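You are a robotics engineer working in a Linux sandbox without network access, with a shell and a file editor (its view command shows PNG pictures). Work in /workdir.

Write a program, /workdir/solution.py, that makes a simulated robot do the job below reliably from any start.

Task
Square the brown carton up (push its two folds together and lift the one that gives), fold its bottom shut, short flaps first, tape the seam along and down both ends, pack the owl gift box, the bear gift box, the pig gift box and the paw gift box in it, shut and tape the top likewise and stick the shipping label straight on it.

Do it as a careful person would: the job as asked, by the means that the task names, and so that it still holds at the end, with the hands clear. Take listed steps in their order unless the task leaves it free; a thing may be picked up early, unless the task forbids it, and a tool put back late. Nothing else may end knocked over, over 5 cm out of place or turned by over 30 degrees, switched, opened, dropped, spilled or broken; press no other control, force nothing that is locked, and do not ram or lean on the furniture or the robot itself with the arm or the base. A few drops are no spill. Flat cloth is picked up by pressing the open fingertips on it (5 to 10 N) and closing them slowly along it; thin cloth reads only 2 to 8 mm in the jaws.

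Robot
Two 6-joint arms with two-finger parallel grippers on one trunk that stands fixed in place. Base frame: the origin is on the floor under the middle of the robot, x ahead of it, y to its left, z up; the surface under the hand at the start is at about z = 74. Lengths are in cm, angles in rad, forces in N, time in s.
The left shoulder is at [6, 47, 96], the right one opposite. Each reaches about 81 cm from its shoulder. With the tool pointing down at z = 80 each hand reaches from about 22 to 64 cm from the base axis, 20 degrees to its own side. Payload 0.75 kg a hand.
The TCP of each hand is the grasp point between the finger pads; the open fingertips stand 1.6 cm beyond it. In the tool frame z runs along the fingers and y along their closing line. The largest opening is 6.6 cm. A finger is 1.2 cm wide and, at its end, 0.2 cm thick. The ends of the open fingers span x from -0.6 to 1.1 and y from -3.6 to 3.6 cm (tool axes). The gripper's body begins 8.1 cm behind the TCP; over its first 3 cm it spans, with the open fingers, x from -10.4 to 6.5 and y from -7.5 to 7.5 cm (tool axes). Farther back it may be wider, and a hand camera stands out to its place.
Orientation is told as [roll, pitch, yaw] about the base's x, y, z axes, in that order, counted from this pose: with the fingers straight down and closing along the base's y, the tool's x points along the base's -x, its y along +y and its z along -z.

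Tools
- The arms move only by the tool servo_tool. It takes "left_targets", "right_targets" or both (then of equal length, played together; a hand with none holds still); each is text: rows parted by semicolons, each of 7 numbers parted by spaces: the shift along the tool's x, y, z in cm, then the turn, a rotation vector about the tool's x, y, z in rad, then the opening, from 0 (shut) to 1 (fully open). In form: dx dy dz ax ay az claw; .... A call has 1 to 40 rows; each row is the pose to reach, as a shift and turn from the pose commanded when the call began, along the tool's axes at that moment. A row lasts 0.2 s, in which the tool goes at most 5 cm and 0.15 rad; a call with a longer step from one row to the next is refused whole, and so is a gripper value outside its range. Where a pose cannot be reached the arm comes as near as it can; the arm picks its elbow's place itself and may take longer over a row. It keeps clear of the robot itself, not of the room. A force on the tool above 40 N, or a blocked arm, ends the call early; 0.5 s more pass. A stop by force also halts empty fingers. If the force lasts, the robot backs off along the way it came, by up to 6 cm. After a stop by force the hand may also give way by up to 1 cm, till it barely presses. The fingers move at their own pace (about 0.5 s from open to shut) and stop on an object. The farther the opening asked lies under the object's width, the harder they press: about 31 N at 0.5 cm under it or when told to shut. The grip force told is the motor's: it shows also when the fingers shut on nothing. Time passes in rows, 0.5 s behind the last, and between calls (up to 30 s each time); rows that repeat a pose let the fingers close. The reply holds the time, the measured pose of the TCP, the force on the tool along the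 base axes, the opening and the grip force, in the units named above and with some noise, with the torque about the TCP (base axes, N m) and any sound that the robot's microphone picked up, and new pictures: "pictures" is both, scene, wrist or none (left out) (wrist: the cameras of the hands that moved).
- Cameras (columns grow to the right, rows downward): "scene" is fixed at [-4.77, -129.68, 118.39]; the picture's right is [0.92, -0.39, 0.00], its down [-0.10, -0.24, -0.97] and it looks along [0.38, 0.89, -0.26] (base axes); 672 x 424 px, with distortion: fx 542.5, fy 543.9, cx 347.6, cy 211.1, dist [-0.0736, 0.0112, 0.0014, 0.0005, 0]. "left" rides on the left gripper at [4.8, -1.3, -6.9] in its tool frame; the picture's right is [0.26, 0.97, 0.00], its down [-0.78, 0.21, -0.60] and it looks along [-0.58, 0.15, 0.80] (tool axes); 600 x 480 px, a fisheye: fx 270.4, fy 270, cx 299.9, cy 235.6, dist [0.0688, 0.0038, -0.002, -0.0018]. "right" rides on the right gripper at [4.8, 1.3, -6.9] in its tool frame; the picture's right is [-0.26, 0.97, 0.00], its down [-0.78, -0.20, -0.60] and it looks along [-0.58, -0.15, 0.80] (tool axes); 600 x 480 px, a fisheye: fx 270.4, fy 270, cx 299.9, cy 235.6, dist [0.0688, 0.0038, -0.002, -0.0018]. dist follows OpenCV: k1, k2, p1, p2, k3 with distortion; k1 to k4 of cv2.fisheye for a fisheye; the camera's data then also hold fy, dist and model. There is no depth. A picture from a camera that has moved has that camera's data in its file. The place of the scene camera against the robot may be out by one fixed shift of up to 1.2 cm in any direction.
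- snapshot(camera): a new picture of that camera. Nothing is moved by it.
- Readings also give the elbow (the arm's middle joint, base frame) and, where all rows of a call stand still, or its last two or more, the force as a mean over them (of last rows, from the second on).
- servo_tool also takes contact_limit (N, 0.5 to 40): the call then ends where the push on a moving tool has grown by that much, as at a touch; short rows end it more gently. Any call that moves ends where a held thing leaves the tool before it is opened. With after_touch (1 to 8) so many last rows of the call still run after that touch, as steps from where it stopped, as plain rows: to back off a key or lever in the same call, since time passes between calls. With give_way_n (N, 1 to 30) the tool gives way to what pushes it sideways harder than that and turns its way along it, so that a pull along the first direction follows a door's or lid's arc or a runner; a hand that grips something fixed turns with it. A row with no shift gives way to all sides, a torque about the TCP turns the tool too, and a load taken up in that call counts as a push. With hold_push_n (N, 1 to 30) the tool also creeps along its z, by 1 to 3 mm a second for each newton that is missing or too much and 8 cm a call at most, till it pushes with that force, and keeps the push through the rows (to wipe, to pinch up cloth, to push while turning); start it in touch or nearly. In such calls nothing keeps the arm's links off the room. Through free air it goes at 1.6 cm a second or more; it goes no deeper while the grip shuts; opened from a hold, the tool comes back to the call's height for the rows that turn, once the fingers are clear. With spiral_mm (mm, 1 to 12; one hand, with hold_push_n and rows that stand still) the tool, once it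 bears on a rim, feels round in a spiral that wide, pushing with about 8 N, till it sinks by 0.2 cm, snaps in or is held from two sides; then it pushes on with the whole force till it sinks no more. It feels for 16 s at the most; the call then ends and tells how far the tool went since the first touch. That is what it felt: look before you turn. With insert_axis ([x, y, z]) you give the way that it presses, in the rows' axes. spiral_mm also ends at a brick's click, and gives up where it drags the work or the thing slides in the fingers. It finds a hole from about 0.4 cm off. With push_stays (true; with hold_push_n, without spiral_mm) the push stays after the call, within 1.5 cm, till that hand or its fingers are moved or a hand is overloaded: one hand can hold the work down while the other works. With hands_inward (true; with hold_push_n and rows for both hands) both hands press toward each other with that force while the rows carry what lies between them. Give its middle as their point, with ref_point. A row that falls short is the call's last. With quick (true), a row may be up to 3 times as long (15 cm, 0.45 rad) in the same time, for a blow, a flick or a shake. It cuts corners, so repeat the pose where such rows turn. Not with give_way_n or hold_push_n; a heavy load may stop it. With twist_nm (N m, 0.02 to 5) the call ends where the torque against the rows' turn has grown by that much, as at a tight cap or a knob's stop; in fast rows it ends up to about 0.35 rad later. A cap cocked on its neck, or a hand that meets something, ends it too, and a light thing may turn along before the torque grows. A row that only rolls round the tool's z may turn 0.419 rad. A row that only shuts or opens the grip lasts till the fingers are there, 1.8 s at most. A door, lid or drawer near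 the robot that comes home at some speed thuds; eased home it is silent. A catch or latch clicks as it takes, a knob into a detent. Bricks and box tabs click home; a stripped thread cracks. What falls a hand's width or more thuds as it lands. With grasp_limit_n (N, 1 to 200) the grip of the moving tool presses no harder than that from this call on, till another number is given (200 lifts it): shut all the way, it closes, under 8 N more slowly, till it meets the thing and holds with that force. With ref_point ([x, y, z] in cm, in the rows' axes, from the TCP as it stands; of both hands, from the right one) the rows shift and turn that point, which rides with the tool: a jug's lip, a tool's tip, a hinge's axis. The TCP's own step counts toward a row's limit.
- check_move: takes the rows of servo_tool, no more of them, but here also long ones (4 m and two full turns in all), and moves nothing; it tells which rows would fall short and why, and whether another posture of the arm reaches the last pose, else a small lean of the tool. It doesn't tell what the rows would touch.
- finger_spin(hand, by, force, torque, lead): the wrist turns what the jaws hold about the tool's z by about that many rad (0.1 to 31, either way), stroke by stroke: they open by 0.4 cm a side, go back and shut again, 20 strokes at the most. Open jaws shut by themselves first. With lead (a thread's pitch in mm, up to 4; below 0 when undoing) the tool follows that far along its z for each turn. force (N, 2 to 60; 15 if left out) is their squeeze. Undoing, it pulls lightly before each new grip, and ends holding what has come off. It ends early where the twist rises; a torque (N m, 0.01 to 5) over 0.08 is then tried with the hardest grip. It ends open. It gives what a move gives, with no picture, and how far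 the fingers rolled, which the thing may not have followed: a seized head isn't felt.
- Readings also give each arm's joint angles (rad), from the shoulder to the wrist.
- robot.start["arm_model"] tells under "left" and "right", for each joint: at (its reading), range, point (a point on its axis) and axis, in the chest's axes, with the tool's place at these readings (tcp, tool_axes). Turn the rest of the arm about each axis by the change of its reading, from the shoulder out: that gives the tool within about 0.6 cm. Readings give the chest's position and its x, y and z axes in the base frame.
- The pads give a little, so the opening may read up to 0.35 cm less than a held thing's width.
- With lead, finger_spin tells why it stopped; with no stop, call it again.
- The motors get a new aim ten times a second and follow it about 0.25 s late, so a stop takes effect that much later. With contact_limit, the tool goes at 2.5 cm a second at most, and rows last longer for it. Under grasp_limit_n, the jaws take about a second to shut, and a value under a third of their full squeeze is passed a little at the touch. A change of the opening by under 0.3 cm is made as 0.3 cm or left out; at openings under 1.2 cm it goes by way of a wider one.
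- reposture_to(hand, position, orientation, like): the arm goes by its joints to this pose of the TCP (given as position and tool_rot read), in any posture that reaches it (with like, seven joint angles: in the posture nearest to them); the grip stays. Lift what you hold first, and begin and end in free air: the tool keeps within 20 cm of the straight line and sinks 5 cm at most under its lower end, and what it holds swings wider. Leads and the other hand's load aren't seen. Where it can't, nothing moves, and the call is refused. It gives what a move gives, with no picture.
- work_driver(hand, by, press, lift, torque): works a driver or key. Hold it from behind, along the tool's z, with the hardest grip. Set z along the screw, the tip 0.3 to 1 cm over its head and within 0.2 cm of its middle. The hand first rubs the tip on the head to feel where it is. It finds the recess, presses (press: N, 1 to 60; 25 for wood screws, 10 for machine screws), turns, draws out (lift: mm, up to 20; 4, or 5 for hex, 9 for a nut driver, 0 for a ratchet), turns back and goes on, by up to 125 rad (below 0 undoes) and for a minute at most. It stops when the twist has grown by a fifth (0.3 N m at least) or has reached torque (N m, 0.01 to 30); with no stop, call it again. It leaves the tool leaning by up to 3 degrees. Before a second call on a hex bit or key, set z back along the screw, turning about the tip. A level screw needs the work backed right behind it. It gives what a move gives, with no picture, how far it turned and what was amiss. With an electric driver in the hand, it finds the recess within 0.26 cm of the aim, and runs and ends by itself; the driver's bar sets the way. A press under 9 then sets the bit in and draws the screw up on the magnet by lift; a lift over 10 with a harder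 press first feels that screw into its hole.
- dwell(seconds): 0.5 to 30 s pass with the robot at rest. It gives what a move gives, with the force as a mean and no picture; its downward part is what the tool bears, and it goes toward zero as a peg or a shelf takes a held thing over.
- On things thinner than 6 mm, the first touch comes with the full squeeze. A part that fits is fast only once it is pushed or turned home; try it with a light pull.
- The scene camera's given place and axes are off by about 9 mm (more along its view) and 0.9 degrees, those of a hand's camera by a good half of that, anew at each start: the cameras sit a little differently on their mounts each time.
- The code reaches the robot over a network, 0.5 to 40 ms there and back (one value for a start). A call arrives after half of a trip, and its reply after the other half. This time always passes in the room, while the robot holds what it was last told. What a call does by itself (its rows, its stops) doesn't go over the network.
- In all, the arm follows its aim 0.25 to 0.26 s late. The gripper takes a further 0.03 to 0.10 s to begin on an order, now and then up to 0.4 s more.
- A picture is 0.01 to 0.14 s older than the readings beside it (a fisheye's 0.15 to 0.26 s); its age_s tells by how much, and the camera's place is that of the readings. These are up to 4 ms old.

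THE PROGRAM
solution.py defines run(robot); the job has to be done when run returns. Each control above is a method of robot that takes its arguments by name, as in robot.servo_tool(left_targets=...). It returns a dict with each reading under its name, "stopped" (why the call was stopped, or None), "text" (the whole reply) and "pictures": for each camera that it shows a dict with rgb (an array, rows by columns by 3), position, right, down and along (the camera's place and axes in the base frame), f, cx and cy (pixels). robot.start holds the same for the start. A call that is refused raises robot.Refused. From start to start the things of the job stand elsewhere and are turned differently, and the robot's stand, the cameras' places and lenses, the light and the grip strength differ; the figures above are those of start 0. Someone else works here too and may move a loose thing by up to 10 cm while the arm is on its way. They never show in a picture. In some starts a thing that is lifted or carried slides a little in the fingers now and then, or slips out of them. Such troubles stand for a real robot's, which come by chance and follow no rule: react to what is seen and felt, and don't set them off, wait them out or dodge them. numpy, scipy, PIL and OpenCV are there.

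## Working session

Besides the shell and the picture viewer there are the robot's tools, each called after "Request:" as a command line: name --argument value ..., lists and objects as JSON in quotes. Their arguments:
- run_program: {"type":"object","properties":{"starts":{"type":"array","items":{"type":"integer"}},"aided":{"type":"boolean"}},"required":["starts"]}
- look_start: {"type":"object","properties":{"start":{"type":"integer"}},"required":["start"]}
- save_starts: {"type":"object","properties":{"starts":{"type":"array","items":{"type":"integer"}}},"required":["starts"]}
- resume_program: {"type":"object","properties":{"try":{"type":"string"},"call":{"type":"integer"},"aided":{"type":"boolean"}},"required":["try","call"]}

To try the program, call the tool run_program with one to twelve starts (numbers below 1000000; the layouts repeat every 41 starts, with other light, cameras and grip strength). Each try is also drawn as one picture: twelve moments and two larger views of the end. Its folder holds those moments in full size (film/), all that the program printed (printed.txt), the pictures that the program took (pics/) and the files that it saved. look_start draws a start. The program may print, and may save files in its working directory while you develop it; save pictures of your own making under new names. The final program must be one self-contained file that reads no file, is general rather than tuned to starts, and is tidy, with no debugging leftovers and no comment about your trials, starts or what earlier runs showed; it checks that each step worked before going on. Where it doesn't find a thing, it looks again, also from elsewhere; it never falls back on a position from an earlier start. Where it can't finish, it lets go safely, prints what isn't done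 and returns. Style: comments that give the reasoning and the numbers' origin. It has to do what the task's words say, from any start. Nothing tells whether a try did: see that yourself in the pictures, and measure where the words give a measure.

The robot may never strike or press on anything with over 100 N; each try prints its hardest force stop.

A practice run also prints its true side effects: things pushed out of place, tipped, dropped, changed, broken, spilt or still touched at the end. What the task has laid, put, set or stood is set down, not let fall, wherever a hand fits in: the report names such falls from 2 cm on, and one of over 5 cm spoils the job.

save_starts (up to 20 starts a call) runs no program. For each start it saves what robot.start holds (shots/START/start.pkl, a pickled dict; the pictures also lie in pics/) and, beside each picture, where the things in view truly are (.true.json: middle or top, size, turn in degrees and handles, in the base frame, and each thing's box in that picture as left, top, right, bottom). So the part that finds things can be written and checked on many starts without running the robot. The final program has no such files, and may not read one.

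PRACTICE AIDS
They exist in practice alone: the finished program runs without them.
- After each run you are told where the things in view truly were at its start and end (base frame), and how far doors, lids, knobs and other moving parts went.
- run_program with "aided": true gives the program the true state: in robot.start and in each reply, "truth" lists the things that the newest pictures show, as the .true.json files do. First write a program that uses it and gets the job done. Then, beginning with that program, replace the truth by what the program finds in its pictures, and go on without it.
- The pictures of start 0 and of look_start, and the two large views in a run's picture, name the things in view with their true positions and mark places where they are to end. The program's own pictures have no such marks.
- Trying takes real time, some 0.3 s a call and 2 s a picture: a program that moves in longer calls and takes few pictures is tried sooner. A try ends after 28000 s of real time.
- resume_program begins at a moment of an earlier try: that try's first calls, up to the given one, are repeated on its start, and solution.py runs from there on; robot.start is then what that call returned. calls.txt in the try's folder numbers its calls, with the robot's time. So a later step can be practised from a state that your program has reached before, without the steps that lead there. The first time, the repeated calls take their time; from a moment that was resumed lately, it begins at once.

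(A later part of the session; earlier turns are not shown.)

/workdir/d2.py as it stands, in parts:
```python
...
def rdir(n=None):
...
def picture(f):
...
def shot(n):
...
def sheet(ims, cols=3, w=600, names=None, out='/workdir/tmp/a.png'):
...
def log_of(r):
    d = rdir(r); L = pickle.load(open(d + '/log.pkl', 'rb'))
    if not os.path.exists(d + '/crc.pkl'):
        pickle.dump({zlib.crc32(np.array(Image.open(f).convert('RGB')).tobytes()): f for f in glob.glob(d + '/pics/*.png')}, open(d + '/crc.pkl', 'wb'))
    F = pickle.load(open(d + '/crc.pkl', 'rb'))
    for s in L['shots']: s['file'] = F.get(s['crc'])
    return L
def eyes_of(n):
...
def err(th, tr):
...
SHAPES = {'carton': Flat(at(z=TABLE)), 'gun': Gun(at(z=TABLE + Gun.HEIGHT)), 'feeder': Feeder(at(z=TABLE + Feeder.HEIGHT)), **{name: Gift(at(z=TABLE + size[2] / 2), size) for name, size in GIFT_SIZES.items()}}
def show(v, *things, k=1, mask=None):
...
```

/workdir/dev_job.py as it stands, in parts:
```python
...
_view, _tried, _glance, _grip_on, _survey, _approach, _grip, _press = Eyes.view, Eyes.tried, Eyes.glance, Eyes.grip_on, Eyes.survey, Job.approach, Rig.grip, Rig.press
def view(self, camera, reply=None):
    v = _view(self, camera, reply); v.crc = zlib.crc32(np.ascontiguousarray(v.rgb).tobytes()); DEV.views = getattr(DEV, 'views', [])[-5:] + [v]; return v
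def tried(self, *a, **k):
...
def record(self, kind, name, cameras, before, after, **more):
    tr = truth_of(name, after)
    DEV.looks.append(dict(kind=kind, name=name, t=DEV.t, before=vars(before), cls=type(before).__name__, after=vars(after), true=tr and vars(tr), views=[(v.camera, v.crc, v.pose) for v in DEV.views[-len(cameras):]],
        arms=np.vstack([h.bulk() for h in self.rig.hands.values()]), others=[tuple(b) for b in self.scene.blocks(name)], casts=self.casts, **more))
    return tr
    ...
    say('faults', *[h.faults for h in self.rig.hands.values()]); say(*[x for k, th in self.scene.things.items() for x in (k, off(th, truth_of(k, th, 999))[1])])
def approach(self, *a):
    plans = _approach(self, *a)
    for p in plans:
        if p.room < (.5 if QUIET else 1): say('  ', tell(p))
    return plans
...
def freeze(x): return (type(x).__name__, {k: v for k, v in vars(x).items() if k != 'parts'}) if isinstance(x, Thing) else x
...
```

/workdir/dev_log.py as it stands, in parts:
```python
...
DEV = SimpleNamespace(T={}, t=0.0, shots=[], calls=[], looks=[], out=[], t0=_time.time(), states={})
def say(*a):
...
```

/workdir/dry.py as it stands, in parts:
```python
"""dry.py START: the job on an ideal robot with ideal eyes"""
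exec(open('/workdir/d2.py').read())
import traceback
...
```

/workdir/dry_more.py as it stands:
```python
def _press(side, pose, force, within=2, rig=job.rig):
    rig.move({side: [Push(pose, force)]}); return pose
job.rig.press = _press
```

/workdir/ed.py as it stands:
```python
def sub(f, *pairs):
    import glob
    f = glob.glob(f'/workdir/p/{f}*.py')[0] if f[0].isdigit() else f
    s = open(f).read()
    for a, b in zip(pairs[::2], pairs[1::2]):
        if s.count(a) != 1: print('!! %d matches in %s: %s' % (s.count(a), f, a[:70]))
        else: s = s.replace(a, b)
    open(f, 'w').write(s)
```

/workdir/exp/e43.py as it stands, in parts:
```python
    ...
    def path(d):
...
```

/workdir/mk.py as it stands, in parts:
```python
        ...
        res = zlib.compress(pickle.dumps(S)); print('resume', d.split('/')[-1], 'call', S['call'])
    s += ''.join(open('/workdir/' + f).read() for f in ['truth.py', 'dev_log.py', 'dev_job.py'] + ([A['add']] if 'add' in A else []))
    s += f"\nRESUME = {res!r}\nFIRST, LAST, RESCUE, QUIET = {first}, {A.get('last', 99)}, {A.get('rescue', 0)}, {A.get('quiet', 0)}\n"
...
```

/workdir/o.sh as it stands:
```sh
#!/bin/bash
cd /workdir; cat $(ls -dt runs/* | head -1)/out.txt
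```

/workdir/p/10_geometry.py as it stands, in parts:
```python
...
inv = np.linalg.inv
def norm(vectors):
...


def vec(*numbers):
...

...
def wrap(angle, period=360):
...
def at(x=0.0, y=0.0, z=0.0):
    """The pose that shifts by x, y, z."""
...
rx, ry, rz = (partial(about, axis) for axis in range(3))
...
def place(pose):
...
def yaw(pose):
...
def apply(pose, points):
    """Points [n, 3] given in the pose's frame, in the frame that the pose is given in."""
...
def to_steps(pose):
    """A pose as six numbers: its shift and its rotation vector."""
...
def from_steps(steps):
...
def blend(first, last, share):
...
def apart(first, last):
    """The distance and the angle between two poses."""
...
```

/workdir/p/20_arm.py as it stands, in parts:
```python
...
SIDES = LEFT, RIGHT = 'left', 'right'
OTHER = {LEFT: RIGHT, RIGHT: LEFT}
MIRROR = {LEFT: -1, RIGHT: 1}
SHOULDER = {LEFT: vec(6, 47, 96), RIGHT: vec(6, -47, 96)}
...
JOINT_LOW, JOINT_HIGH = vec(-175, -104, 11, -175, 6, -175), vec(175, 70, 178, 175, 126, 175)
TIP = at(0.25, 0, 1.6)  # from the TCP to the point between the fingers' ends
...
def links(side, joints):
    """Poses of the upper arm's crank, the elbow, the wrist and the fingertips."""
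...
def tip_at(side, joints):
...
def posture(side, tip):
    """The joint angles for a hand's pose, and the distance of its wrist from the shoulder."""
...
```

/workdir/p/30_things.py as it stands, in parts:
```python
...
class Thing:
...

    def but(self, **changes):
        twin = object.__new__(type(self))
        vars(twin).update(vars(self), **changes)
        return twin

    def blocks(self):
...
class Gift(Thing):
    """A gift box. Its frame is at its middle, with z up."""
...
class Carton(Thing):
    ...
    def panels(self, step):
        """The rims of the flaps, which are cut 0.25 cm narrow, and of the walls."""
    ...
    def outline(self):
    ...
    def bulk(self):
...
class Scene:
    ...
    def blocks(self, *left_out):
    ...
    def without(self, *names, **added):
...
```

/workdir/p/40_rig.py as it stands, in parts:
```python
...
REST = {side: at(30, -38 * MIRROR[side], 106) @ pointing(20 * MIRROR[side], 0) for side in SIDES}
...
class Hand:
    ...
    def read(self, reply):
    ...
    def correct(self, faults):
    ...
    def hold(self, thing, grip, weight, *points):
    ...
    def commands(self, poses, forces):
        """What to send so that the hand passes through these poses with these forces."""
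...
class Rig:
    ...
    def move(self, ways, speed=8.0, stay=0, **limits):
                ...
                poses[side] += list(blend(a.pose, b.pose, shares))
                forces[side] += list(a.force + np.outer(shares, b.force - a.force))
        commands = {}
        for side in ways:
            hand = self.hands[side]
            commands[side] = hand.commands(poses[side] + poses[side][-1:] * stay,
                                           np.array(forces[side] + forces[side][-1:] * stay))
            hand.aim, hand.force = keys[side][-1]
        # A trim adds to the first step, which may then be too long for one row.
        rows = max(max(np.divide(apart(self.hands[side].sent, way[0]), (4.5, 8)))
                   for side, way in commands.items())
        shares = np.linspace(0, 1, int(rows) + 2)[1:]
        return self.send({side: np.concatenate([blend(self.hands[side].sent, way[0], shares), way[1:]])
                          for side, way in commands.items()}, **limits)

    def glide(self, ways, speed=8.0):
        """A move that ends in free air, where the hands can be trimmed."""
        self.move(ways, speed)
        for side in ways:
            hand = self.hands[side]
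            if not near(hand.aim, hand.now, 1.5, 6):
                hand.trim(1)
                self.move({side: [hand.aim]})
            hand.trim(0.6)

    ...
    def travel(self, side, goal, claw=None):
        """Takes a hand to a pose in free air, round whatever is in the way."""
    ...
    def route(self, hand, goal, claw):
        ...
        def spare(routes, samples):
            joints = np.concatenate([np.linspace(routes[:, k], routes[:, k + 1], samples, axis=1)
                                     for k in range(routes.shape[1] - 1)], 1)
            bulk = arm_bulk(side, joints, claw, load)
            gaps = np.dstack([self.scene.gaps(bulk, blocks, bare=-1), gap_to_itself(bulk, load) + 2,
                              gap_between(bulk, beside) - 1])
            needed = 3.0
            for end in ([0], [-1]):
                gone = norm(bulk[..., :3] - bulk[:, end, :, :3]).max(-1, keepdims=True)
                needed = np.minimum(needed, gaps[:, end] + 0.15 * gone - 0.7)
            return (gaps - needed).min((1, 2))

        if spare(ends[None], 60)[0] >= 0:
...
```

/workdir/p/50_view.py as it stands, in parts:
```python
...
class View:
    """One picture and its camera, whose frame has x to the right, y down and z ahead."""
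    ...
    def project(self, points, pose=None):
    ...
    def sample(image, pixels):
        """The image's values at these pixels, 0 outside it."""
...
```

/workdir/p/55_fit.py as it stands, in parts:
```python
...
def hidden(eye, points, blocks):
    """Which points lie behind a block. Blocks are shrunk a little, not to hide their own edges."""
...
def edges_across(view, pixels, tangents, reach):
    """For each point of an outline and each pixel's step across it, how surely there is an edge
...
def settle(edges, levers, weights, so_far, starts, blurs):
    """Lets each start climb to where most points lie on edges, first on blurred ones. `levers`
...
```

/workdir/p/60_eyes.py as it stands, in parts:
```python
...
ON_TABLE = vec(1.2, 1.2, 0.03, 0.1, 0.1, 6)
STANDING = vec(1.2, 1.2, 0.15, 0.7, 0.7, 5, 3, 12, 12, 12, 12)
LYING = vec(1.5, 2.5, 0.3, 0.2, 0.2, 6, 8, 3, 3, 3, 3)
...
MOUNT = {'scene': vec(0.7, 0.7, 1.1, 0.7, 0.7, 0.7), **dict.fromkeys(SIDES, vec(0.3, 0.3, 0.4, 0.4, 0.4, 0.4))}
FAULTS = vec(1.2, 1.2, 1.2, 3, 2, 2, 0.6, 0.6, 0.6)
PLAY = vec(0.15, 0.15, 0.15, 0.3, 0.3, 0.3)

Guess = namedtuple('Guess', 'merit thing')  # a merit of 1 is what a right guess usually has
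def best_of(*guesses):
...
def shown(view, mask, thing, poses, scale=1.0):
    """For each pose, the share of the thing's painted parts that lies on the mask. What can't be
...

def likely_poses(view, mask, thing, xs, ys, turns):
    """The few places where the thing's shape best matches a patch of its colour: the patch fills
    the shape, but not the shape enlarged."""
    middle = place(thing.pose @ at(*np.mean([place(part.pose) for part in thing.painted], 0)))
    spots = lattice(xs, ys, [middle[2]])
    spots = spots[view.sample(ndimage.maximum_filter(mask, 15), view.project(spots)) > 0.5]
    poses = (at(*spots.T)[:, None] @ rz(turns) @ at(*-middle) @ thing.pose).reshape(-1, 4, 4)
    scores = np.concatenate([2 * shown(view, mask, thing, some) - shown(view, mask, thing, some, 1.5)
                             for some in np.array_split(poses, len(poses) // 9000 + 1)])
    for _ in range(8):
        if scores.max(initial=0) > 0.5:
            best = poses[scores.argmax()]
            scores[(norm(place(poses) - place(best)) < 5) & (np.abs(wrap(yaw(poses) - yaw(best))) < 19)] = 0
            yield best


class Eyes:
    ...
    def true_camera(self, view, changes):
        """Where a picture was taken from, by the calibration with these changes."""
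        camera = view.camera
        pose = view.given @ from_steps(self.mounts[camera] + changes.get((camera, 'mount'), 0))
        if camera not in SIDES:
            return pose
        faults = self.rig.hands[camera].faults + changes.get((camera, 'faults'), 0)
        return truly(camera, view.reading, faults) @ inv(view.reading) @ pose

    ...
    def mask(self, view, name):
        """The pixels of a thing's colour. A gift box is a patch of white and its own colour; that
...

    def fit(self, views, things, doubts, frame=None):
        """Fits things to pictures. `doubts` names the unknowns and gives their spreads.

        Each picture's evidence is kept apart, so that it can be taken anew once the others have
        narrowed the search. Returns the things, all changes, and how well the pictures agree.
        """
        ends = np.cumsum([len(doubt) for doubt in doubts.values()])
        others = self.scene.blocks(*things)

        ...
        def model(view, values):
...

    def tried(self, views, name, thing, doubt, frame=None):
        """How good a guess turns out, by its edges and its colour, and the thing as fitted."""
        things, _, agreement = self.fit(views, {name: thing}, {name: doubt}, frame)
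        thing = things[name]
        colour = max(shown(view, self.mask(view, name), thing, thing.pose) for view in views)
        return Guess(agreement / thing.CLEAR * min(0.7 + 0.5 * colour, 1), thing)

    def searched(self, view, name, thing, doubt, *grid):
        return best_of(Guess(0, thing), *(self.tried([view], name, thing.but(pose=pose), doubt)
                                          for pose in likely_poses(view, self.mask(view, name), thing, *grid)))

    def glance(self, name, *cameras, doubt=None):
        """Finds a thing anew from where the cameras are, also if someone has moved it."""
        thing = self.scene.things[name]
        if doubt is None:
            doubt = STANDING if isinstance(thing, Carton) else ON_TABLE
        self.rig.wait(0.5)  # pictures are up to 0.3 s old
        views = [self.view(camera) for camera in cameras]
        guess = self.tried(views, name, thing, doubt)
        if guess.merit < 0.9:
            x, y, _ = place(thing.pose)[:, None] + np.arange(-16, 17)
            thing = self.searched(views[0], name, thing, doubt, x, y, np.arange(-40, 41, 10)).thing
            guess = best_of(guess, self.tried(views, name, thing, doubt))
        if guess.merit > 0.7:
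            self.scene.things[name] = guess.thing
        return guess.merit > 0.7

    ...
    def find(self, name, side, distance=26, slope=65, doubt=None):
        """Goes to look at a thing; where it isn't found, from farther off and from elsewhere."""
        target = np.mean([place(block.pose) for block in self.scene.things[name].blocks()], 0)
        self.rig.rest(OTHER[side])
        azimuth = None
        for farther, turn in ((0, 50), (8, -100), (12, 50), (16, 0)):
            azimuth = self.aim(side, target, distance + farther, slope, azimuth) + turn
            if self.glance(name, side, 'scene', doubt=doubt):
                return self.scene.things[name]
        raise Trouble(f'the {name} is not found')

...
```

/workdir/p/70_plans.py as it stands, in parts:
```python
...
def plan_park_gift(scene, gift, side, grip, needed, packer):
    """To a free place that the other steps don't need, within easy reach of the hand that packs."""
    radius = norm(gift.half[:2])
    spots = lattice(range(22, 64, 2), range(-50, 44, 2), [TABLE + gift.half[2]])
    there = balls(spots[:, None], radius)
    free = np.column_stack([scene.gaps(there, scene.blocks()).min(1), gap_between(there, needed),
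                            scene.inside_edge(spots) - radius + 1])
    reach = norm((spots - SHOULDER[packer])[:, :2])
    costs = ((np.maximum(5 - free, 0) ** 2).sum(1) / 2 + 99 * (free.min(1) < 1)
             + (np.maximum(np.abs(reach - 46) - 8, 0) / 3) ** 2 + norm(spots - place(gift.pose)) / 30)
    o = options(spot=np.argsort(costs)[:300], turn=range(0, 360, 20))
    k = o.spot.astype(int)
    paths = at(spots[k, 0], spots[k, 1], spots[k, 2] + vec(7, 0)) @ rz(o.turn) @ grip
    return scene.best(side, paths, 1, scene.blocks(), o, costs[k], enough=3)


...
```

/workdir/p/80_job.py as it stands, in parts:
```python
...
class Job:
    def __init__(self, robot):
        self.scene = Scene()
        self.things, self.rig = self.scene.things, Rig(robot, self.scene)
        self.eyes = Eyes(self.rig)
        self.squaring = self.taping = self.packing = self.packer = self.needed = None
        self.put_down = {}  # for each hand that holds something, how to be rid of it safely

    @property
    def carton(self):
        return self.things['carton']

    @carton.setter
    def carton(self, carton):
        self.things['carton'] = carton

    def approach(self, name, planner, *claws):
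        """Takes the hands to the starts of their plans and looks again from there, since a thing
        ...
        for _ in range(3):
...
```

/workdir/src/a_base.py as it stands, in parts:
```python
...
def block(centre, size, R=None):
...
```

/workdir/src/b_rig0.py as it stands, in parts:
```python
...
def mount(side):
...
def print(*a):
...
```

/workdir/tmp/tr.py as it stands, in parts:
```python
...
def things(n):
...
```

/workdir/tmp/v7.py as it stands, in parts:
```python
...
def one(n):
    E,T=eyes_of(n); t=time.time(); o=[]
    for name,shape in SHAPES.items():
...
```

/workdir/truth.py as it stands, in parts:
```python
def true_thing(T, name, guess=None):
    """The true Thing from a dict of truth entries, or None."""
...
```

```bash
cd /workdir && export OMP_NUM_THREADS=1 OPENBLAS_NUM_THREADS=1; python3 - <<'E'
s=open('dev_job.py').read()
s=s.replace("before=vars(before), cls=type(before).__name__, after=vars(after), true=tr and vars(tr)","before=freeze(before), after=freeze(after), true=freeze(tr)")
s=s.replace("def approach(self, *a):", """_calibrate = Eyes.calibrate
def calibrate(self):
    DEV.states['cal'] = dict(things={k: freeze(v) for k, v in self.scene.things.items()}, views=[(v.camera, v.crc, v.reading, v.arms) for v in self.views], T=DEV.T); _calibrate(self)
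Eyes.calibrate = calibrate
def approach(self, *a):""")
s=s.replace("v = _view(self, camera, reply); ","v = _view(self, camera, reply); v.arms = np.vstack([h.bulk() for h in self.rig.hands.values()]); ")
open('dev_job.py','w').write(s)
E
cat >> d2.py <<'E'
def thaw(x):
    if not isinstance(x, tuple): return x
    if x[0] == 'Gift': return Gift(x[1]['pose'], 2 * x[1]['half'])
    t = object.__new__(globals()[x[0]]); vars(t).update(x[1]); return t
E
cat > tmp/c1.py <<'E'
exec(open('/workdir/d2.py').read())
E, T = eyes_of(0); mount = {v.camera: inv(v.reading) @ v.given for v in E.views[:2]}
for f in sorted(glob.glob(rdir(63) + '/pics/*.png'))[3:25]:
    c = f[:-4].split('_')[-1]; p = picture(f); h = E.rig.hands[c]; h.reading = h.now = View(c, p).pose @ inv(mount[c]); E.rig.hands[OTHER[c]].now = REST[OTHER[c]]
    E.views.append(E.view(c, dict(pictures={c: p})))
TR = {k: true_thing(T, k.replace('carton', 'flat')) for k in SHAPES if k != 'gun'}; TR['gun'] = None
best = dict.fromkeys(SHAPES, Guess(0, None))
for v, (name, shape) in itertools.product(E.views[:2] + E.views[3:7], SHAPES.items()):
    best[name] = best_of(best[name], E.searched(v, name, shape, ON_TABLE, range(20, 72), range(-85, 45), np.arange(0, shape.PERIOD, 10) - shape.PERIOD / 2))
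E.scene.things.update({k: g.thing for k, g in best.items()})
print(*[(k, err(t, TR[k]).round(1).tolist()) for k, t in E.scene.things.items()])
fo = fit_outline
def fit_outline(view, *a):
    r = fo(view, *a); i = E.views.index(view); print(i, view.camera[0], '%.2f %.2f' % r[2:], r[0][[-18, -15, -9, -6]].round(1), np.sqrt(np.diag(r[1]))[[-18, -9]].round(1), end=' | ' if i % 2 else '\n'); return r
E.calibrate()
print(*[(k, err(t, TR[k]).round(1).tolist()) for k, t in E.scene.things.items()])
sheet([show(v, *E.scene.things.values()) for v in [E.views[i] for i in (0,1,2,4,5,8)]], 3, 520)
E
python3 tmp/c1.py
```

```text
('carton', [-0.9, -0.9, -0.5]) ('gun', [0.0, 0.0, 0.0]) ('feeder', [2.5, 0.5, 2.2]) ('owl', [1.3, 0.2, 2.5]) ('bear', [1.6, 0.3, 3.2]) ('pig', [-0.7, -0.2, -0.1]) ('paw', [-0.6, -0.5, -0.5])
0 l 0.69 0.79 [-1.1  2.6  0.  -0. ] [0.9 1.2]
1 r 0.38 0.73 [-1.5  2.5  0.2  1.1] [0.8 0.9] | 2 s 1.00 0.62 [-1.4  2.4  0.3  1. ] [0.8 0.9]
3 l 0.48 0.73 [-2.2  2.7  0.4  1. ] [0.7 0.9] | 4 l 0.64 0.69 [-2.1  2.8  0.4  1. ] [0.6 0.9]
5 r 0.65 0.60 [-2.2  2.7  1.4  1. ] [0.6 0.7] | 6 r 0.25 0.85 [-2.3  2.7  2.2  0.8] [0.6 0.6]
7 r 0.19 0.72 [-2.3  2.7  2.3  0.4] [0.6 0.6] | 8 r 0.58 0.32 [-2.5  2.6  2.8  0.3] [0.6 0.5]
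9 r 0.44 0.53 [-2.4  2.6  2.4  0.4] [0.6 0.5] | 10 r 0.21 0.80 [-2.4  2.6  2.7  0.4] [0.6 0.5]
11 r 0.57 0.58 [-2.4  2.6  2.9  0.3] [0.6 0.4] | 12 r 0.44 0.63 [-2.4  2.6  2.9  0.3] [0.6 0.4]
13 r 0.68 0.29 [-2.5  2.7  3.1  0.3] [0.6 0.4] | 14 r 0.58 0.31 [-2.4  2.7  2.9  0.3] [0.6 0.4]
15 r 0.33 0.66 [-2.4  2.6  2.9  0.4] [0.6 0.4] | 16 l 0.32 0.79 [-3.   3.5  2.8  0.4] [0.5 0.4]
17 l 0.49 0.77 [-3.   3.6  2.8  0.4] [0.4 0.4] | 18 l 0.56 0.72 [-3.1  3.6  2.8  0.4] [0.4 0.4]
19 l 0.65 0.73 [-3.2  3.6  2.8  0.4] [0.4 0.4] | 20 l 0.84 0.70 [-3.1  3.6  2.8  0.4] [0.4 0.4]
21 l 0.74 0.74 [-3.2  3.6  2.8  0.4] [0.4 0.4] | 22 l 0.26 0.79 [-3.2  3.6  2.7  0.4] [0.3 0.4]
23 l 0.84 0.71 [-3.3  3.6  2.7  0.4] [0.3 0.4] | 24 l 0.46 0.72 [-3.2  3.6  2.8  0.4] [0.3 0.4]
0 l 0.69 0.78 [-3.2  3.7  2.8  0.4] [0.3 0.4]
1 r 0.38 0.74 [-3.1  3.7  2.8  0.4] [0.3 0.4] | 2 s 1.00 0.65 [-3.2  3.6  2.8  0.4] [0.3 0.4]
3 l 0.48 0.69 [-3.2  3.7  2.8  0.4] [0.3 0.4] | 4 l 0.64 0.69 [-3.2  3.7  2.8  0.4] [0.3 0.4]
5 r 0.65 0.59 [-3.2  3.7  2.8  0.3] [0.3 0.4] | 6 r 0.25 0.92 [-3.2  3.7  2.8  0.3] [0.3 0.4]
7 r 0.20 0.76 [-3.2  3.7  2.8  0.4] [0.3 0.4] | 8 r 0.58 0.33 [-3.2  3.7  2.9  0.3] [0.3 0.3]
9 r 0.44 0.49 [-3.2  3.7  2.9  0.4] [0.3 0.4] | 10 r 0.21 0.81 [-3.1  3.7  2.9  0.4] [0.3 0.4]
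11 r 0.57 0.56 [-3.1  3.7  2.9  0.4] [0.3 0.4] | 12 r 0.44 0.64 [-3.1  3.7  2.9  0.4] [0.3 0.4]
13 r 0.68 0.28 [-3.1  3.7  3.   0.3] [0.3 0.3] | 14 r 0.58 0.31 [-3.1  3.7  2.9  0.4] [0.3 0.4]
15 r 0.33 0.64 [-3.1  3.7  2.9  0.3] [0.3 0.4] | 16 l 0.33 0.80 [-3.1  3.7  2.9  0.3] [0.3 0.4]
17 l 0.49 0.79 [-3.2  3.7  2.9  0.3] [0.3 0.4] | 18 l 0.56 0.72 [-3.2  3.7  2.9  0.3] [0.3 0.4]
19 l 0.65 0.74 [-3.2  3.7  2.9  0.3] [0.3 0.4] | 20 l 0.85 0.68 [-3.1  3.7  2.9  0.3] [0.3 0.4]
21 l 0.74 0.73 [-3.1  3.7  2.9  0.3] [0.3 0.4] | 22 l 0.26 0.79 [-3.1  3.7  2.9  0.3] [0.3 0.4]
23 l 0.84 0.72 [-3.1  3.7  2.9  0.3] [0.3 0.4] | 24 l 0.46 0.73 [-3.1  3.7  2.9  0.3] [0.3 0.4]
('carton', [-1.9, 0.8, 3.2]) ('gun', [0.0, 0.0, 0.0]) ('feeder', [1.8, 1.2, 2.4]) ('owl', [1.6, 1.0, 2.4]) ('bear', [1.3, 0.7, 1.9]) ('pig', [1.8, 0.5, 2.4]) ('paw', [2.3, 0.7, 3.0])
```

View /workdir/tmp/a.png

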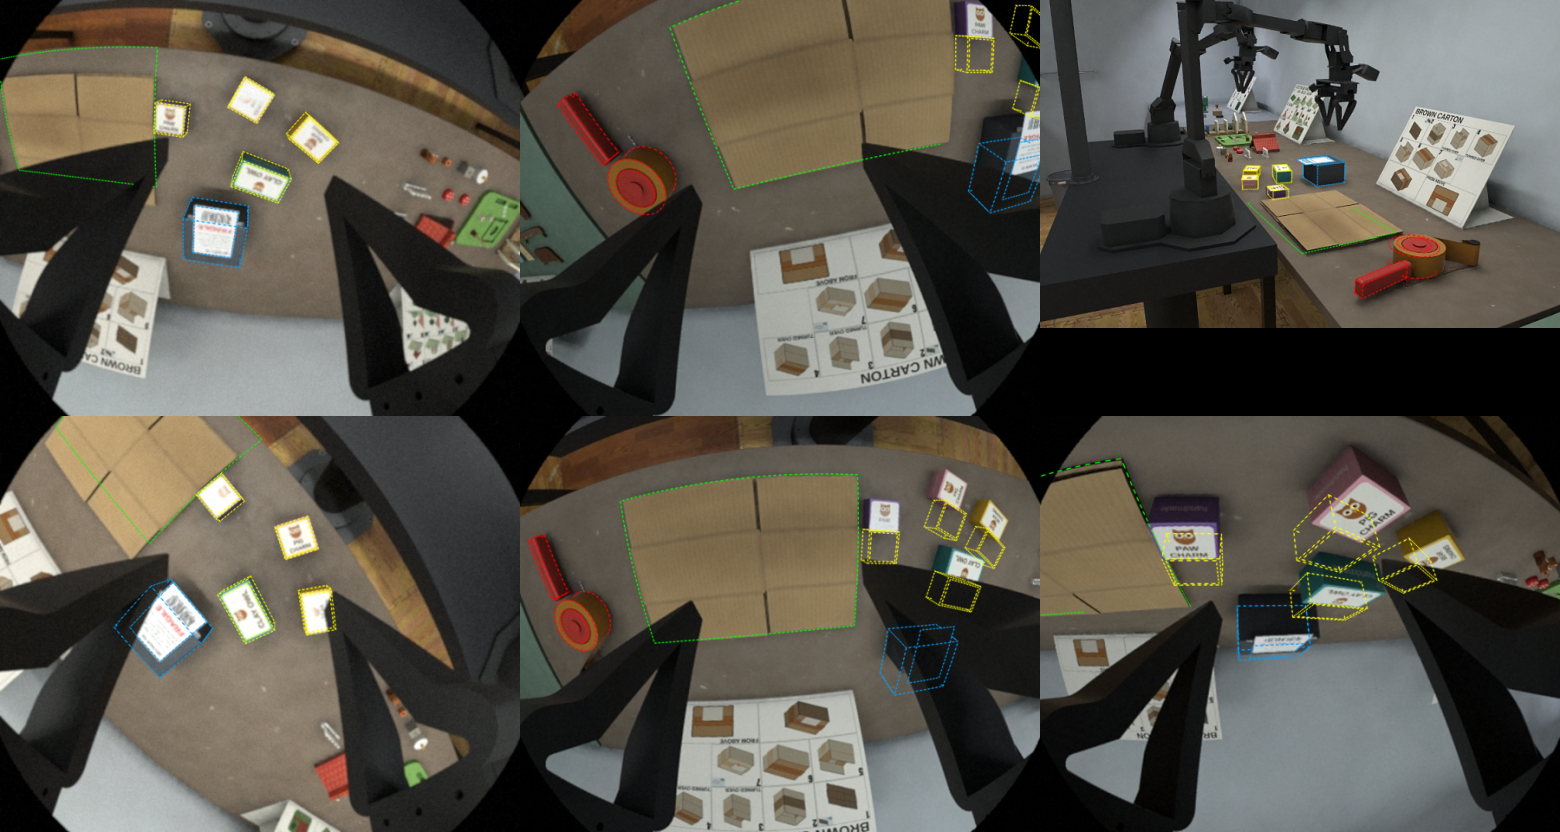

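```bash
cd /workdir && export OMP_NUM_THREADS=1 OPENBLAS_NUM_THREADS=1; cp -r p p_bak7; python3 - <<'E'
import re
s=open('p/55_fit.py').read()
s=s[:s.index('def fit_outline')]+'''class Sight:
    """The dashes of a thing's outline that a picture shows, if it was taken from `pose`.
    `others` are further blocks that may hide them."""

    def __init__(self, view, pose, thing, others):
        dashes = apply(thing.pose, thing.outline.reshape(-1, 3)).reshape(-1, 2, 3)
        pixels = view.project(dashes.mean(1), pose)
        facing = ~hidden(place(pose), dashes.mean(1), others + thing.blocks())
        seen = facing & (view.sample(view.clear, pixels) > 0.5)
        spans = (view.project(dashes[:, 1], pose) - view.project(dashes[:, 0], pose))[seen]
        self.view, self.share = view, seen.sum() / max(facing.sum(), 1)
        self.points, self.pixels = thing.outline.mean(1)[seen], pixels[seen]
        self.tangents = spans / np.maximum(norm(spans), 1e-6)[:, None]
        # Neighbouring dashes err alike, so only about every 4 cm or 20 pixels tell something new.
        self.weights = np.minimum(norm(spans) / 20, norm(dashes[:, 1] - dashes[:, 0])[seen] / 4)

    def shifts(self, pose, thing):
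        """By how many pixels each dash moves across itself if camera and thing are so instead."""
        pixels = self.view.project(apply(thing.pose, thing.outline.mean(1)[self.seen]), pose)
        return ((pixels - self.pixels) * self.tangents[:, ::-1] * (1, -1)).sum(1)


def slopes(function, values):
    return np.transpose([function(values + 0.01 * unit) for unit in np.eye(len(values))]
                        - function(values)) / 0.01


def fit_outline(view, model, others, mean, spread, random):
    """Improves a Gaussian belief by one picture. `model` gives, for values of the unknowns, the
    camera's pose and the thing.

    Returns the new mean and covariance, the share of the outline that is in sight, and the share
    of that which lies on edges.
    """
    root, change = np.linalg.cholesky(spread + 1e-10 * np.eye(len(mean))), np.zeros(len(mean))
    for reach, blurs, count in ((48, (7, 4, 2.5, 1.5), 200), (24, (4, 2.5, 1.5), 80), (10, (1.3,), 1)):
        sight = Sight(view, *model(mean + root @ change), others)
        if len(sight.pixels) < 8:
            return mean, spread, 0, 0
        levers = slopes(lambda change: sight.shifts(*model(mean + root @ change)), change)
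        edges = edges_across(view, sight.pixels, sight.tangents, reach)
        starts = random.normal(size=(count, len(mean))) * np.linspace(0, reach / 40, count)[:, None]
        step = settle(edges, levers, sight.weights, change, starts, blurs)
        change = change + step
    steps = np.clip(np.rint(levers @ step).astype(int) + reach, 0, 2 * reach)
    met = ndimage.maximum_filter1d(edges, 5)[np.arange(len(edges)), steps]
    left = inv(levers.T * sight.weights * met @ levers / 1.5 ** 2 + np.eye(len(mean)))
    return mean + root @ change, root @ left @ root.T, sight.share, np.average(met, weights=sight.weights)


'''
s=s.replace("self.points, self.pixels = thing.outline.mean(1)[seen], pixels[seen]","self.seen, self.pixels = seen, pixels[seen]")
open('p/55_fit.py','w').write(s)
s=open('p/60_eyes.py').read()
a,b=s.index('    def fit(self'),s.index('    def searched')
s=s[:a]+'''    def tried(self, views, name, thing, doubt, frame=None):
        """How good a guess turns out, by its edges and its colour, and the thing as fitted.

        Each picture's evidence is kept apart, so that it can be taken anew once the others have
        narrowed the search.
        """
        varied = partial(thing.varied, frame=at(*place(thing.pose)) if frame is None else frame)
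        evidence, sight, match = {None: (np.diag(doubt ** -2.0), 0 * doubt)}, {}, {}
        for view in views + views * (len(views) > 1):
            evidence.pop(view, None)
            weight, pull = map(sum, zip(*evidence.values()))
            mean, spread, sight[view], match[view] = fit_outline(
                view, lambda values: (view.pose @ from_steps(values[:6]), varied(values[6:])),
                self.scene.blocks(name), np.r_[np.zeros(6), np.linalg.solve(weight, pull)],
                block_diag(np.diag(PLAY[view.camera] ** 2), inv(weight)), self.rig.random)
            if match[view] > 0.35:
                sure = inv(spread[6:, 6:])
                evidence[view] = sure - weight, sure @ mean[6:] - pull
        thing = varied(np.linalg.solve(*map(sum, zip(*evidence.values()))))
        seen = sum(sight.values())
        agreement = sum(sight[view] * match[view] for view in views) / max(seen, 0.4 + 0.5 * seen)
        colour = max(shown(view, self.mask(view, name), thing, thing.pose) for view in views)
        return Guess(agreement / thing.CLEAR * min(0.7 + 0.5 * colour, 1), thing)

'''+s[b:]
s=s[:s.index('    def calibrate')]+'''    def calibrate(self):
        """Finds each thing in each picture by itself, and then the faults that make all pictures
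        agree best. Outlines that stay far off count less and less."""
        things, sights = self.scene.things, {}
        for view, (name, thing) in itertools.product(self.views, things.items()):
            merit, thing = self.searched(view, name, thing, ASKEW, *around(thing, 6, 10))
            if merit > 0.65:
                sights.setdefault(view, {})[name] = Sight(view, view.pose, thing, self.scene.blocks(name))
        doubts = {**dict.fromkeys(things, ON_TABLE * (4, 4, 1, 1, 1, 2)),
                  **{(camera, 'mount'): doubt for camera, doubt in MOUNT.items()},
                  **{(side, 'faults'): FAULTS for side in SIDES},
                  **{view: PLAY[view.camera] for view in self.views}}
        spreads = np.concatenate(list(doubts.values()))
        index = dict(zip(doubts, np.split(np.arange(len(spreads)), np.cumsum(list(map(len, doubts.values()))))))

        def changes(values):
            return {key: (spreads * values)[i] for key, i in index.items()}

        def fitted(name, changed):
            return things[name].varied(changed[name], at(*place(things[name].pose)))

        def misfits(view, changed):
            pose = self.true_camera(view, changed)
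            return np.concatenate([sight.shifts(pose, fitted(name, changed)) for name, sight in sights[view].items()])

        values = 0 * spreads
        for pixels in (60, 20, 8, 4, 3):
            weight, pull = np.eye(len(values)), -values
            for view, seen in sights.items():
                keys = index.keys() & {view, (view.camera, 'mount'), (view.camera, 'faults'), *seen}
                basis = np.eye(len(values))[np.concatenate([index[key] for key in keys])]
                off = misfits(view, changes(values))
                levers = slopes(lambda step: misfits(view, changes(values + step @ basis)), 0 * basis[:, 0]) @ basis
                trust = np.concatenate([sight.weights for sight in seen.values()]) / (1 + (off / pixels) ** 2) ** 2 / 2
                weight, pull = weight + levers.T * trust @ levers, pull - levers.T * trust @ off
            values = values + np.linalg.solve(weight, pull)
        changed = changes(values)
        things.update({name: fitted(name, changed) for name in things})
        for view in self.views:
            view.pose = self.true_camera(view, changed)
        for camera in MOUNT:
            self.mounts[camera] = self.mounts[camera] + changed[camera, 'mount']
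        for side, hand in self.rig.hands.items():
            hand.correct(changed[side, 'faults'])


'''
s=s.replace("pose = view.given @ from_steps(self.mounts[camera] + changes.get((camera, 'mount'), 0))","pose = view.given @ from_steps(self.mounts[camera] + changes.get((camera, 'mount'), 0) + changes.get(view, 0))")
s=s.replace("PLAY = vec(0.15, 0.15, 0.15, 0.3, 0.3, 0.3)","PLAY = {'scene': vec(0.15, 0.15, 0.15, 0.06, 0.06, 0.06), **dict.fromkeys(SIDES, vec(0.15, 0.15, 0.15, 0.3, 0.3, 0.3))}")
s=s.replace("STANDING = ","ASKEW = vec(1.2, 1.2, 1, 2.5, 2.5, 6)  # as it seems before the robot is calibrated\nSTANDING = ")
s=s.replace("""            x, y, _ = place(thing.pose)[:, None] + np.arange(-16, 17)
            thing = self.searched(views[0], name, thing, doubt, x, y, np.arange(-40, 41, 10)).thing""","""            thing = self.searched(views[0], name, thing, doubt, *around(thing, 16, 40)).thing""")
s=s.replace("def likely_poses(",'''def around(thing, distance, angle):
    x, y, _ = place(thing.pose)[:, None] + np.arange(-distance, distance + 1)
    return x, y, np.arange(-angle, angle + 1, 10)


def likely_poses(''')
open('p/60_eyes.py','w').write(s)
from ed import sub
sub('60', """    x, y, _ = place(thing.pose)[:, None] +""", """    x, y, _ = thing.middle[:, None] +""",
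 "    middle = place(thing.pose @ at(*np.mean([place(part.pose) for part in thing.painted], 0)))\n", "    middle = thing.middle\n",
 "target = np.mean([place(block.pose) for block in self.scene.things[name].blocks()], 0)", "target = self.scene.things[name].middle")
sub('30', "    def but(self", """    @property
    def middle(self):
        return place(self.pose @ np.mean([part.pose for part in self.painted], 0))

    def but(self""", """    @property
    def painted(self):
        return self.panels(6.0)

""", "")
s=open('tmp/c1.py').read()
a,b=s.index('fo = fit'),s.index('E.calibrate')
s=s[:a]+'t=time.time();'+s[b:]+"print(time.time()-t, [h.faults for h in E.rig.hands.values()], E.mounts)"
open('tmp/c1.py','w').write(s)
E
python3 tmp/c1.py
```

```text
('carton', [-0.8, -0.7, -0.6]) ('gun', [0.0, 0.0, 0.0]) ('feeder', [2.5, 0.5, 2.1]) ('owl', [1.3, 0.2, 2.6]) ('bear', [1.6, 0.3, 2.8]) ('pig', [-0.7, -0.2, 0.1]) ('paw', [-0.6, -0.4, 0.1])
('carton', [-0.0, -0.2, 0.2]) ('gun', [0.0, 0.0, 0.0]) ('feeder', [-0.2, -0.1, 0.4]) ('owl', [-0.1, -0.1, 0.2]) ('bear', [-0.2, -0.1, -0.5]) ('pig', [-0.1, -0.1, 0.0]) ('paw', [-0.1, -0.1, 0.3])
11.729382038116455 [array([-0.93, -0.06, -0.28,  3.49,  1.1 , -2.8 ,  0.22,  0.31,  0.13]), array([ 0.21, -0.01,  0.21,  0.27, -1.26,  0.01, -0.2 , -0.36, -0.02])] {'scene': array([ 0.01, -0.01,  0.19,  0.13,  0.01,  0.12]), 'left': array([ 0.36,  0.03,  0.68, -0.71,  0.36,  0.34]), 'right': array([ 0.19, -0.06,  0.83,  0.19, -0.11, -0.11])}
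```

```bash
cd /workdir && cat >> dev_job.py <<'E'
def watch(cls, name, fmt=lambda self, r, *a, **k: [r]):
    f = getattr(cls, name)
    def g(self, *a, **k):
        r = f(self, *a, **k); o = fmt(self, r, *a, **k)
        if o is not None: say(' ', name, *o)
        return r
    setattr(cls, name, g)
watch(Job, 'touch_table')
E
python3 mk.py last=6
```

```text
(no output)
```

Request:
run_program --starts '[0]' --aided true

```text
start 0: the program ran to its end; ended at 212 s after 113 calls; force stops 0; side effects: pk pig is still touched; picture: runs/064_start0/film.png
truly, at the start (base frame, cm): owl gift box middle [43.1, 8.4, 76.1], turned -102.0 degrees; brown carton inside top [37.0, -23.0, 82.3], turned -90.0 degrees; bear gift box middle [34.1, 15.7, 75.6], turned -117.0 degrees; pig gift box middle [29.8, 4.2, 75.7], turned 160.0 degrees; paw gift box middle [34.9, -8.5, 75.4], turned 88.0 degrees; shipping label middle [53.5, 1.5, 81.5], turned -90.0 degrees; brown carton back wall middle [41.5, -39.0, 75.1], turned to 178.0 degrees (shut 90.0, open 0.0); brown carton right wall middle [41.5, -42.0, 74.5], turned to 2.0 degrees (shut 90.0, open 0.0); brown carton back bottom flap middle [32.4, -39.0, 75.1], turned to 0.0 degrees (shut 90.0, open 0.0); brown carton back top flap middle [50.6, -39.0, 75.1], turned to 0.0 degrees (shut 90.0, open 0.0); brown carton right bottom flap middle [32.8, -42.0, 74.5], turned to -0.0 degrees (shut 90.0, open 0.0); brown carton right top flap middle [50.2, -42.0, 74.5], turned to -0.0 degrees (shut 90.0, open 0.0); brown carton front bottom flap middle [32.4, -23.0, 74.2], turned to 0.0 degrees (shut 90.0, open 0.0); brown carton left wall middle [41.5, -20.0, 74.8], turned to 2.0 degrees (shut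 90.0, open 0.0); brown carton front top flap middle [50.6, -23.0, 74.2], turned to 0.0 degrees (shut 90.0, open 0.0); brown carton left bottom flap middle [32.8, -20.0, 74.8], turned to 0.0 degrees (shut 90.0, open 0.0)
truly, at the end (base frame, cm): brown carton middle [41.5, -23.0, 74.2], turned -90.0 degrees; owl gift box middle [52.2, 20.4, 76.1], turned -80.0 degrees; brown carton inside top [37.0, -23.0, 82.3], turned -90.0 degrees; bear gift box middle [40.1, 28.3, 75.6], turned 1.0 degrees; pig gift box middle [29.7, 4.5, 83.2], turned 160.0 degrees; paw gift box middle [34.9, -8.5, 75.4], turned 88.0 degrees; shipping label middle [53.5, 1.5, 81.5], turned -90.0 degrees; brown carton left bottom flap middle [32.8, -20.0, 74.8], turned to 0.0 degrees (shut 90.0, open 0.0); label feeder middle [56.1, 1.5, 77.7], turned -90.0 degrees; brown carton left wall middle [41.5, -20.0, 74.8], turned to 2.0 degrees (shut 90.0, open 0.0); brown carton front bottom flap middle [32.4, -23.0, 74.2], turned to 0.0 degrees (shut 90.0, open 0.0); brown carton back bottom flap middle [32.4, -39.0, 75.1], turned to 0.0 degrees (shut 90.0, open 0.0); brown carton left top flap middle [50.2, -20.0, 74.8], turned to 0.0 degrees (shut 90.0, open 0.0); brown carton right bottom flap middle [32.8, -42.0, 74.5], turned to -0.0 degrees (shut 90.0, open 0.0); brown carton back wall middle [41.5, -39.0, 75.1], turned to 178.0 degrees (shut 90.0, open 0.0); brown carton right wall middle [41.5, -42.0, 74.5], turned to 2.0 degrees (shut 90.0, open 0.0)
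truly, parts that move: brown carton back wall turns from 90 (shut) to 0 (open) degrees: 178 at the start, 178 to 178 on the way, 178 at the end; brown carton right wall turns from 90 (shut) to 0 (open) degrees: 2 at the start, 2 to 2 on the way, 2 at the end; brown carton back bottom flap turns from 90 (shut) to 0 (open) degrees: 0 at the start, 0 to 0 on the way, 0 at the end; brown carton back top flap turns from 90 (shut) to 0 (open) degrees: 0 at the start, 0 to 0 on the way, 0 at the end; brown carton right bottom flap turns from 90 (shut) to 0 (open) degrees: -0 at the start, -0 to -0 on the way, -0 at the end; brown carton right top flap turns from 90 (shut) to 0 (open) degrees: -0 at the start, -0 to -0 on the way, -0 at the end; brown carton front bottom flap turns from 90 (shut) to 0 (open) degrees: 0 at the start, 0 to 0 on the way, 0 at the end; brown carton left wall turns from 90 (shut) to 0 (open) degrees: 2 at the start, 2 to 2 on the way, 2 at the end
```

```bash
cd /workdir && ./o.sh
```

```text
    0 == 0 find the things call 0
  110 faults [-0.8 -0.2 -0.1  3.4  1.  -2.9  0.2  0.3  0.1] [ 0.1  0.1  0.2  0.2 -1.3 -0.1 -0.2 -0.3  0.1]
  110 carton [-0.1 -0.2  0.1  0.1] gun [ 0.4 -0.2 -0.   1.6] feeder [-0.2 -0.1 -0.   0. ] owl [-0.1 -0.1 -0.  -0.1] bear [-0.2 -0.1  0.  -0.2] pig [-0.1 -0.2 -0.  -0. ] paw [-0.1 -0.1 -0.   0.3]
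  110 == 1 lay the work out call 69
  110 == 2 make room call 69
  138 #0 see owl ls 1.00 err [-0.2 -0.2 -0.  -0.3]
  140 #1 see owl l 1.13 err [-0.2 -0.2 -0.  -0.1]
  147   width 5.35 miss [ 0.1 -0.2  0.2]
  152 #2 grip owl 1.02 [-0.1  0.1 -0.1  0.2 -0.1  0. ]
  166 #3 see bear ls 0.95 err [-0.1 -0.1  0.  -0. ]
  169 #4 see bear l 1.14 err [-0.1 -0.   0.  -0.6]
  176   width 4.93 miss [ 0.2 -0.  -0.2]
  188 #5 grip bear 0.94 [-0.1 -0.1  0.  -0.1 -0.3 -0.2]
  201 #6 see pig ls 0.96 err [-0.2 -0.2 -0.   0. ]
  204 #7 see pig l 1.02 err [-0.1 -0.1 -0.  -0.3]
  210   width 5.11 miss [ 0.2 -0.2  0.1]
  212 ~~~~~^^^^^^^^^^^^^
  File "solution.py", line 717, in move
    return self.send({side: np.concatenate([blend(self.hands[side].sent, way[0], shares), way[1:]])
           ~~~~~~~~~^^^^^^^^^^^^^^^^^^^^^^^^^^^^^^^^^^^^^^^^^^^^^^^^^^^^^^^^^^^^^^^^^^^^^^^^^^^^^^^
                      for side, way in commands.items()}, **limits)
                      ^^^^^^^^^^^^^^^^^^^^^^^^^^^^^^^^^^^^^^^^^^^^^
  File "solution.py", line 677, in send
    reply = self.take(self.robot.servo_tool(**rows, **limits))
                      ~~~~~~~~~~~~~~~~~~~~~^^^^^^^^^^^^^^^^^^
  File "solution.py", line 2238, in call
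    r = getattr(s.robot, k)(**kw); DEV.n += 1
           ~~~~~~~~~~~~^^
Refused: row 14 steps farther than a row can; nothing moved

  212 real 207 s, 79 calls, 36 pictures
```

```bash
cd /workdir && sed -n 1,47p p/20_arm.py && cat > tmp/t.py <<'E'
exec(open('/workdir/d2.py').read())
L=log_of(64); a=L['calls'][-1][1]['left'][0]; print(posture(LEFT,a))
j=np.random.default_rng(0).uniform(JOINT_LOW+6,JOINT_HIGH-6,(3000,6)); bad=np.abs(posture(LEFT,tip_at(LEFT,j))[0]-j).max(1)>1
print(bad.mean(), j[bad].min(0), j[bad].max(0), j[bad][:4])
E
python3 tmp/t.py
```

```text
# ==== The arms ====================================================================================
# Lengths and ranges are those of robot.start["arm_model"]. Of the seven joints that are read the
# third never moves and is left out. The wrist is kept bent one way (joint 5 above zero), so that
# each pose has one posture and no move passes the straight wrist, where the joints would jump.

SIDES = LEFT, RIGHT = 'left', 'right'
OTHER = {LEFT: RIGHT, RIGHT: LEFT}
MIRROR = {LEFT: -1, RIGHT: 1}
SHOULDER = {LEFT: vec(6, 47, 96), RIGHT: vec(6, -47, 96)}
UPPER_ARM, CRANK, FOREARM = np.hypot(30, 6), atan2(6, 30), 30.0
REACH = 60.0  # shoulder to wrist; the arm is straight at 60.6
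JOINT_LOW, JOINT_HIGH = vec(-175, -104, 11, -175, 6, -175), vec(175, 70, 178, 175, 126, 175)
TIP = at(0.25, 0, 1.6)  # from the TCP to the point between the fingers' ends
WRIST_TO_TIP = ry(90) @ at(z=19.97) @ TIP


def links(side, joints):
    """Poses of the upper arm's crank, the elbow, the wrist and the fingertips."""
    q = np.moveaxis(joints, -1, 0)
    m = MIRROR[side]
    crank = at(*SHOULDER[side]) @ rz(m * q[0]) @ ry(q[1]) @ at(z=30)
    elbow = crank @ at(6) @ ry(q[2] - 90)
    wrist = elbow @ at(FOREARM) @ rx(m * q[3]) @ ry(q[4]) @ rx(m * q[5])
    return crank, elbow, wrist, wrist @ WRIST_TO_TIP


def tip_at(side, joints):
    return links(side, joints)[-1]


def posture(side, tip):
    """The joint angles for a hand's pose, and the distance of its wrist from the shoulder."""
    wrist = at(*-SHOULDER[side]) @ tip @ inv(WRIST_TO_TIP)
    x, y, z = np.moveaxis(place(wrist), -1, 0)
    span = norm(place(wrist))
    bend = np.degrees(np.arccos(np.clip(
        (span ** 2 - UPPER_ARM ** 2 - FOREARM ** 2) / (2 * UPPER_ARM * FOREARM), -1, 1)))
    waist = atan2(y, x)
    lean = atan2(np.hypot(x, y), z) - atan2(FOREARM * sin(bend), UPPER_ARM + FOREARM * cos(bend))
    w = ry(90 - lean - bend) @ rz(-waist) @ wrist
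    m = MIRROR[side]
    return np.stack([m * waist, lean - CRANK, bend + CRANK,
                     m * atan2(w[..., 1, 0], -w[..., 2, 0]),
                     np.degrees(np.arccos(np.clip(w[..., 0, 0], -1, 1))),
                     m * atan2(w[..., 0, 1], w[..., 0, 2])], -1), span


(array([ 69.77,  25.38, 101.77, -34.49,  39.07,  74.02]), np.float64(42.67525688346545))
0.2856666666666667 [-167.82  -97.98   17.05 -168.93   12.24 -168.89] [168.97 -16.69 171.89 168.21 119.87 168.27] [[  46.29  -54.29   23.35 -163.41   99.83  139.51]
 [ 120.8   -92.56  130.1  -109.63  105.22   14.01]
 [ -67.7   -29.52   21.39 -126.99   84.43   49.75]
 [  63.69  -34.99   37.94   74.86   68.74  -64.14]]
```

```bash
cd /workdir && export OMP_NUM_THREADS=1 OPENBLAS_NUM_THREADS=1; cat >> d2.py <<'E'
def job_at(r, k):
    L = log_of(r); S = L['states'][k]; n = int(rdir(r).split('start')[-1]) % 41
    job = Job(SimpleNamespace(start=shot(min(n, 39))[0])); job.things.update({k: thaw(v) for k, v in S['things'].items()}); job.scene.edge, job.scene.bare = S['map']; job.eyes.mounts, job.eyes.casts = S['eyes']
    for k, v in S['job'].items(): setattr(job, k, thaw(v))
    for s, h in job.rig.hands.items(): vars(h).update(S['hands'][s])
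    return job, L
E
cat > tmp/t.py <<'E'
exec(open('/workdir/d2.py').read())
job,L=job_at(64,2); h=job.rig.left; h.aim=h.now=L['calls'][-1][1]['left'][0]; h.sent=h.commands([h.aim],np.zeros((1,3)))[0]
job.things['owl'].pose=at(52,20,76.1)@rz(-80); job.things['bear'].pose=at(40,28,75.6)
g=job.things.pop('pig'); grip=inv(at(z=8)@g.pose)@h.aim; h.hold(g,grip,0,0*Z,0*Z)
p=plan_park_gift(job.scene.without(later=job.packing),g,LEFT,grip,job.needed,LEFT); print(p.room,place(p.path),posture(LEFT,p.path[0]))
def send(c): w=np.array([h.sent,*c[LEFT]]); print(np.array(apart(w[:-1],w[1:])).round(1)); s=to_steps(TIP@inv(h.sent)@w@inv(TIP)); print(norm(np.diff(s[:,:3],axis=0)).round(1),norm(np.diff(s[:,3:],axis=0)).round(1)); sys.exit()
job.rig.send=send; job.rig.travel(LEFT,p.path[0])
E
python3 tmp/t.py
```

```text
3.6131060891575117 [[52.02 33.77 82.26]
 [52.02 33.77 75.26]] (array([   4.12,   32.59,   91.08,   33.17,   58.95, -104.24]), np.float64(46.49853241763404))
[[2.8 2.3 2.2 2.  1.9 1.9 1.8 1.8 1.9 2.  2.2 1.2 1.2 1.2 1.2 1.2 1.2 1.2 1.2 1.2 1.2 1.2 1.2 1.2 1.2 1.2 1.2 1.3 5.  3.2 3.1 3.  2.9 2.8]
 [7.2 6.2 6.1 6.1 6.  6.  6.  6.  6.  6.  6.1 6.  6.  6.  6.  6.  6.  6.  6.  6.  6.  6.  6.1 6.1 6.1 6.1 6.1 6.1 6.7 5.5 5.4 5.4 5.3 5.3]]
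[2.8 2.4 2.2 2.1 2.  2.  1.9 1.9 2.  2.1 2.2 1.2 1.2 1.2 1.2 1.2 1.2 1.2 1.2 1.2 1.2 1.2 1.2 1.2 1.2 1.2 1.2 1.2 4.9 3.1 3.  2.9 2.9 2.8] [7.2 6.2 6.1 6.1 6.  6.  6.  6.  6.  6.1 6.1 6.  6.  6.  6.  6.  6.  6.  6.  6.1 6.1 6.1 6.1 6.1 6.1 6.1 6.1 6.1 6.8 5.6 5.5 5.4 5.4 5.3]
```

```bash
cd /workdir && export OMP_NUM_THREADS=1 OPENBLAS_NUM_THREADS=1; python3 - <<'E'
from ed import sub
s=open('p/40_rig.py').read()
a,b=s.index("        # A trim adds to the first step"),s.index("    def glide")
s=s[:a]+'''        # A trim, or friction that changes sides, may make a step too long for one row.
        legs = {side: list(zip([self.hands[side].sent, *way], way)) for side, way in commands.items()}
        rows = np.max([[np.divide(apart(*leg), (4.5, 8)) for leg in way] for way in legs.values()], (0, 2))
        return self.send({side: np.concatenate([blend(*leg, np.linspace(0, 1, int(n) + 2)[1:])
                                                for leg, n in zip(way, rows)])
                          for side, way in legs.items()}, **limits)

'''+s[b:]
open('p/40_rig.py','w').write(s)
sub('40', """            return (gaps - needed).min((1, 2))
""", """            outward = apply(rz(-MIRROR[side] * joints[..., 0]) @ at(*-SHOULDER[side]) @ links(side, joints)[2], [0 * Z])
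            return np.minimum(gaps - needed, outward[..., 0] - 6).min((1, 2))
""")
sub('70', "    return scene.best(side, paths, 1, scene.blocks(), o, costs[k], enough=3)", "    return scene.best(side, paths, 1, scene.blocks(), o,\n                      costs[k] + np.abs(wrap(o.turn - yaw(gift.pose))) / 200, enough=3)")
E
python3 dry.py "[0]"; python3 mk.py from=064:2 last=6
```

```text
0 left 636s cpu 18: TROUBLE 11 the hand does not get into the carton with the pig box < pack_one
resume 064_start0 call 69
```

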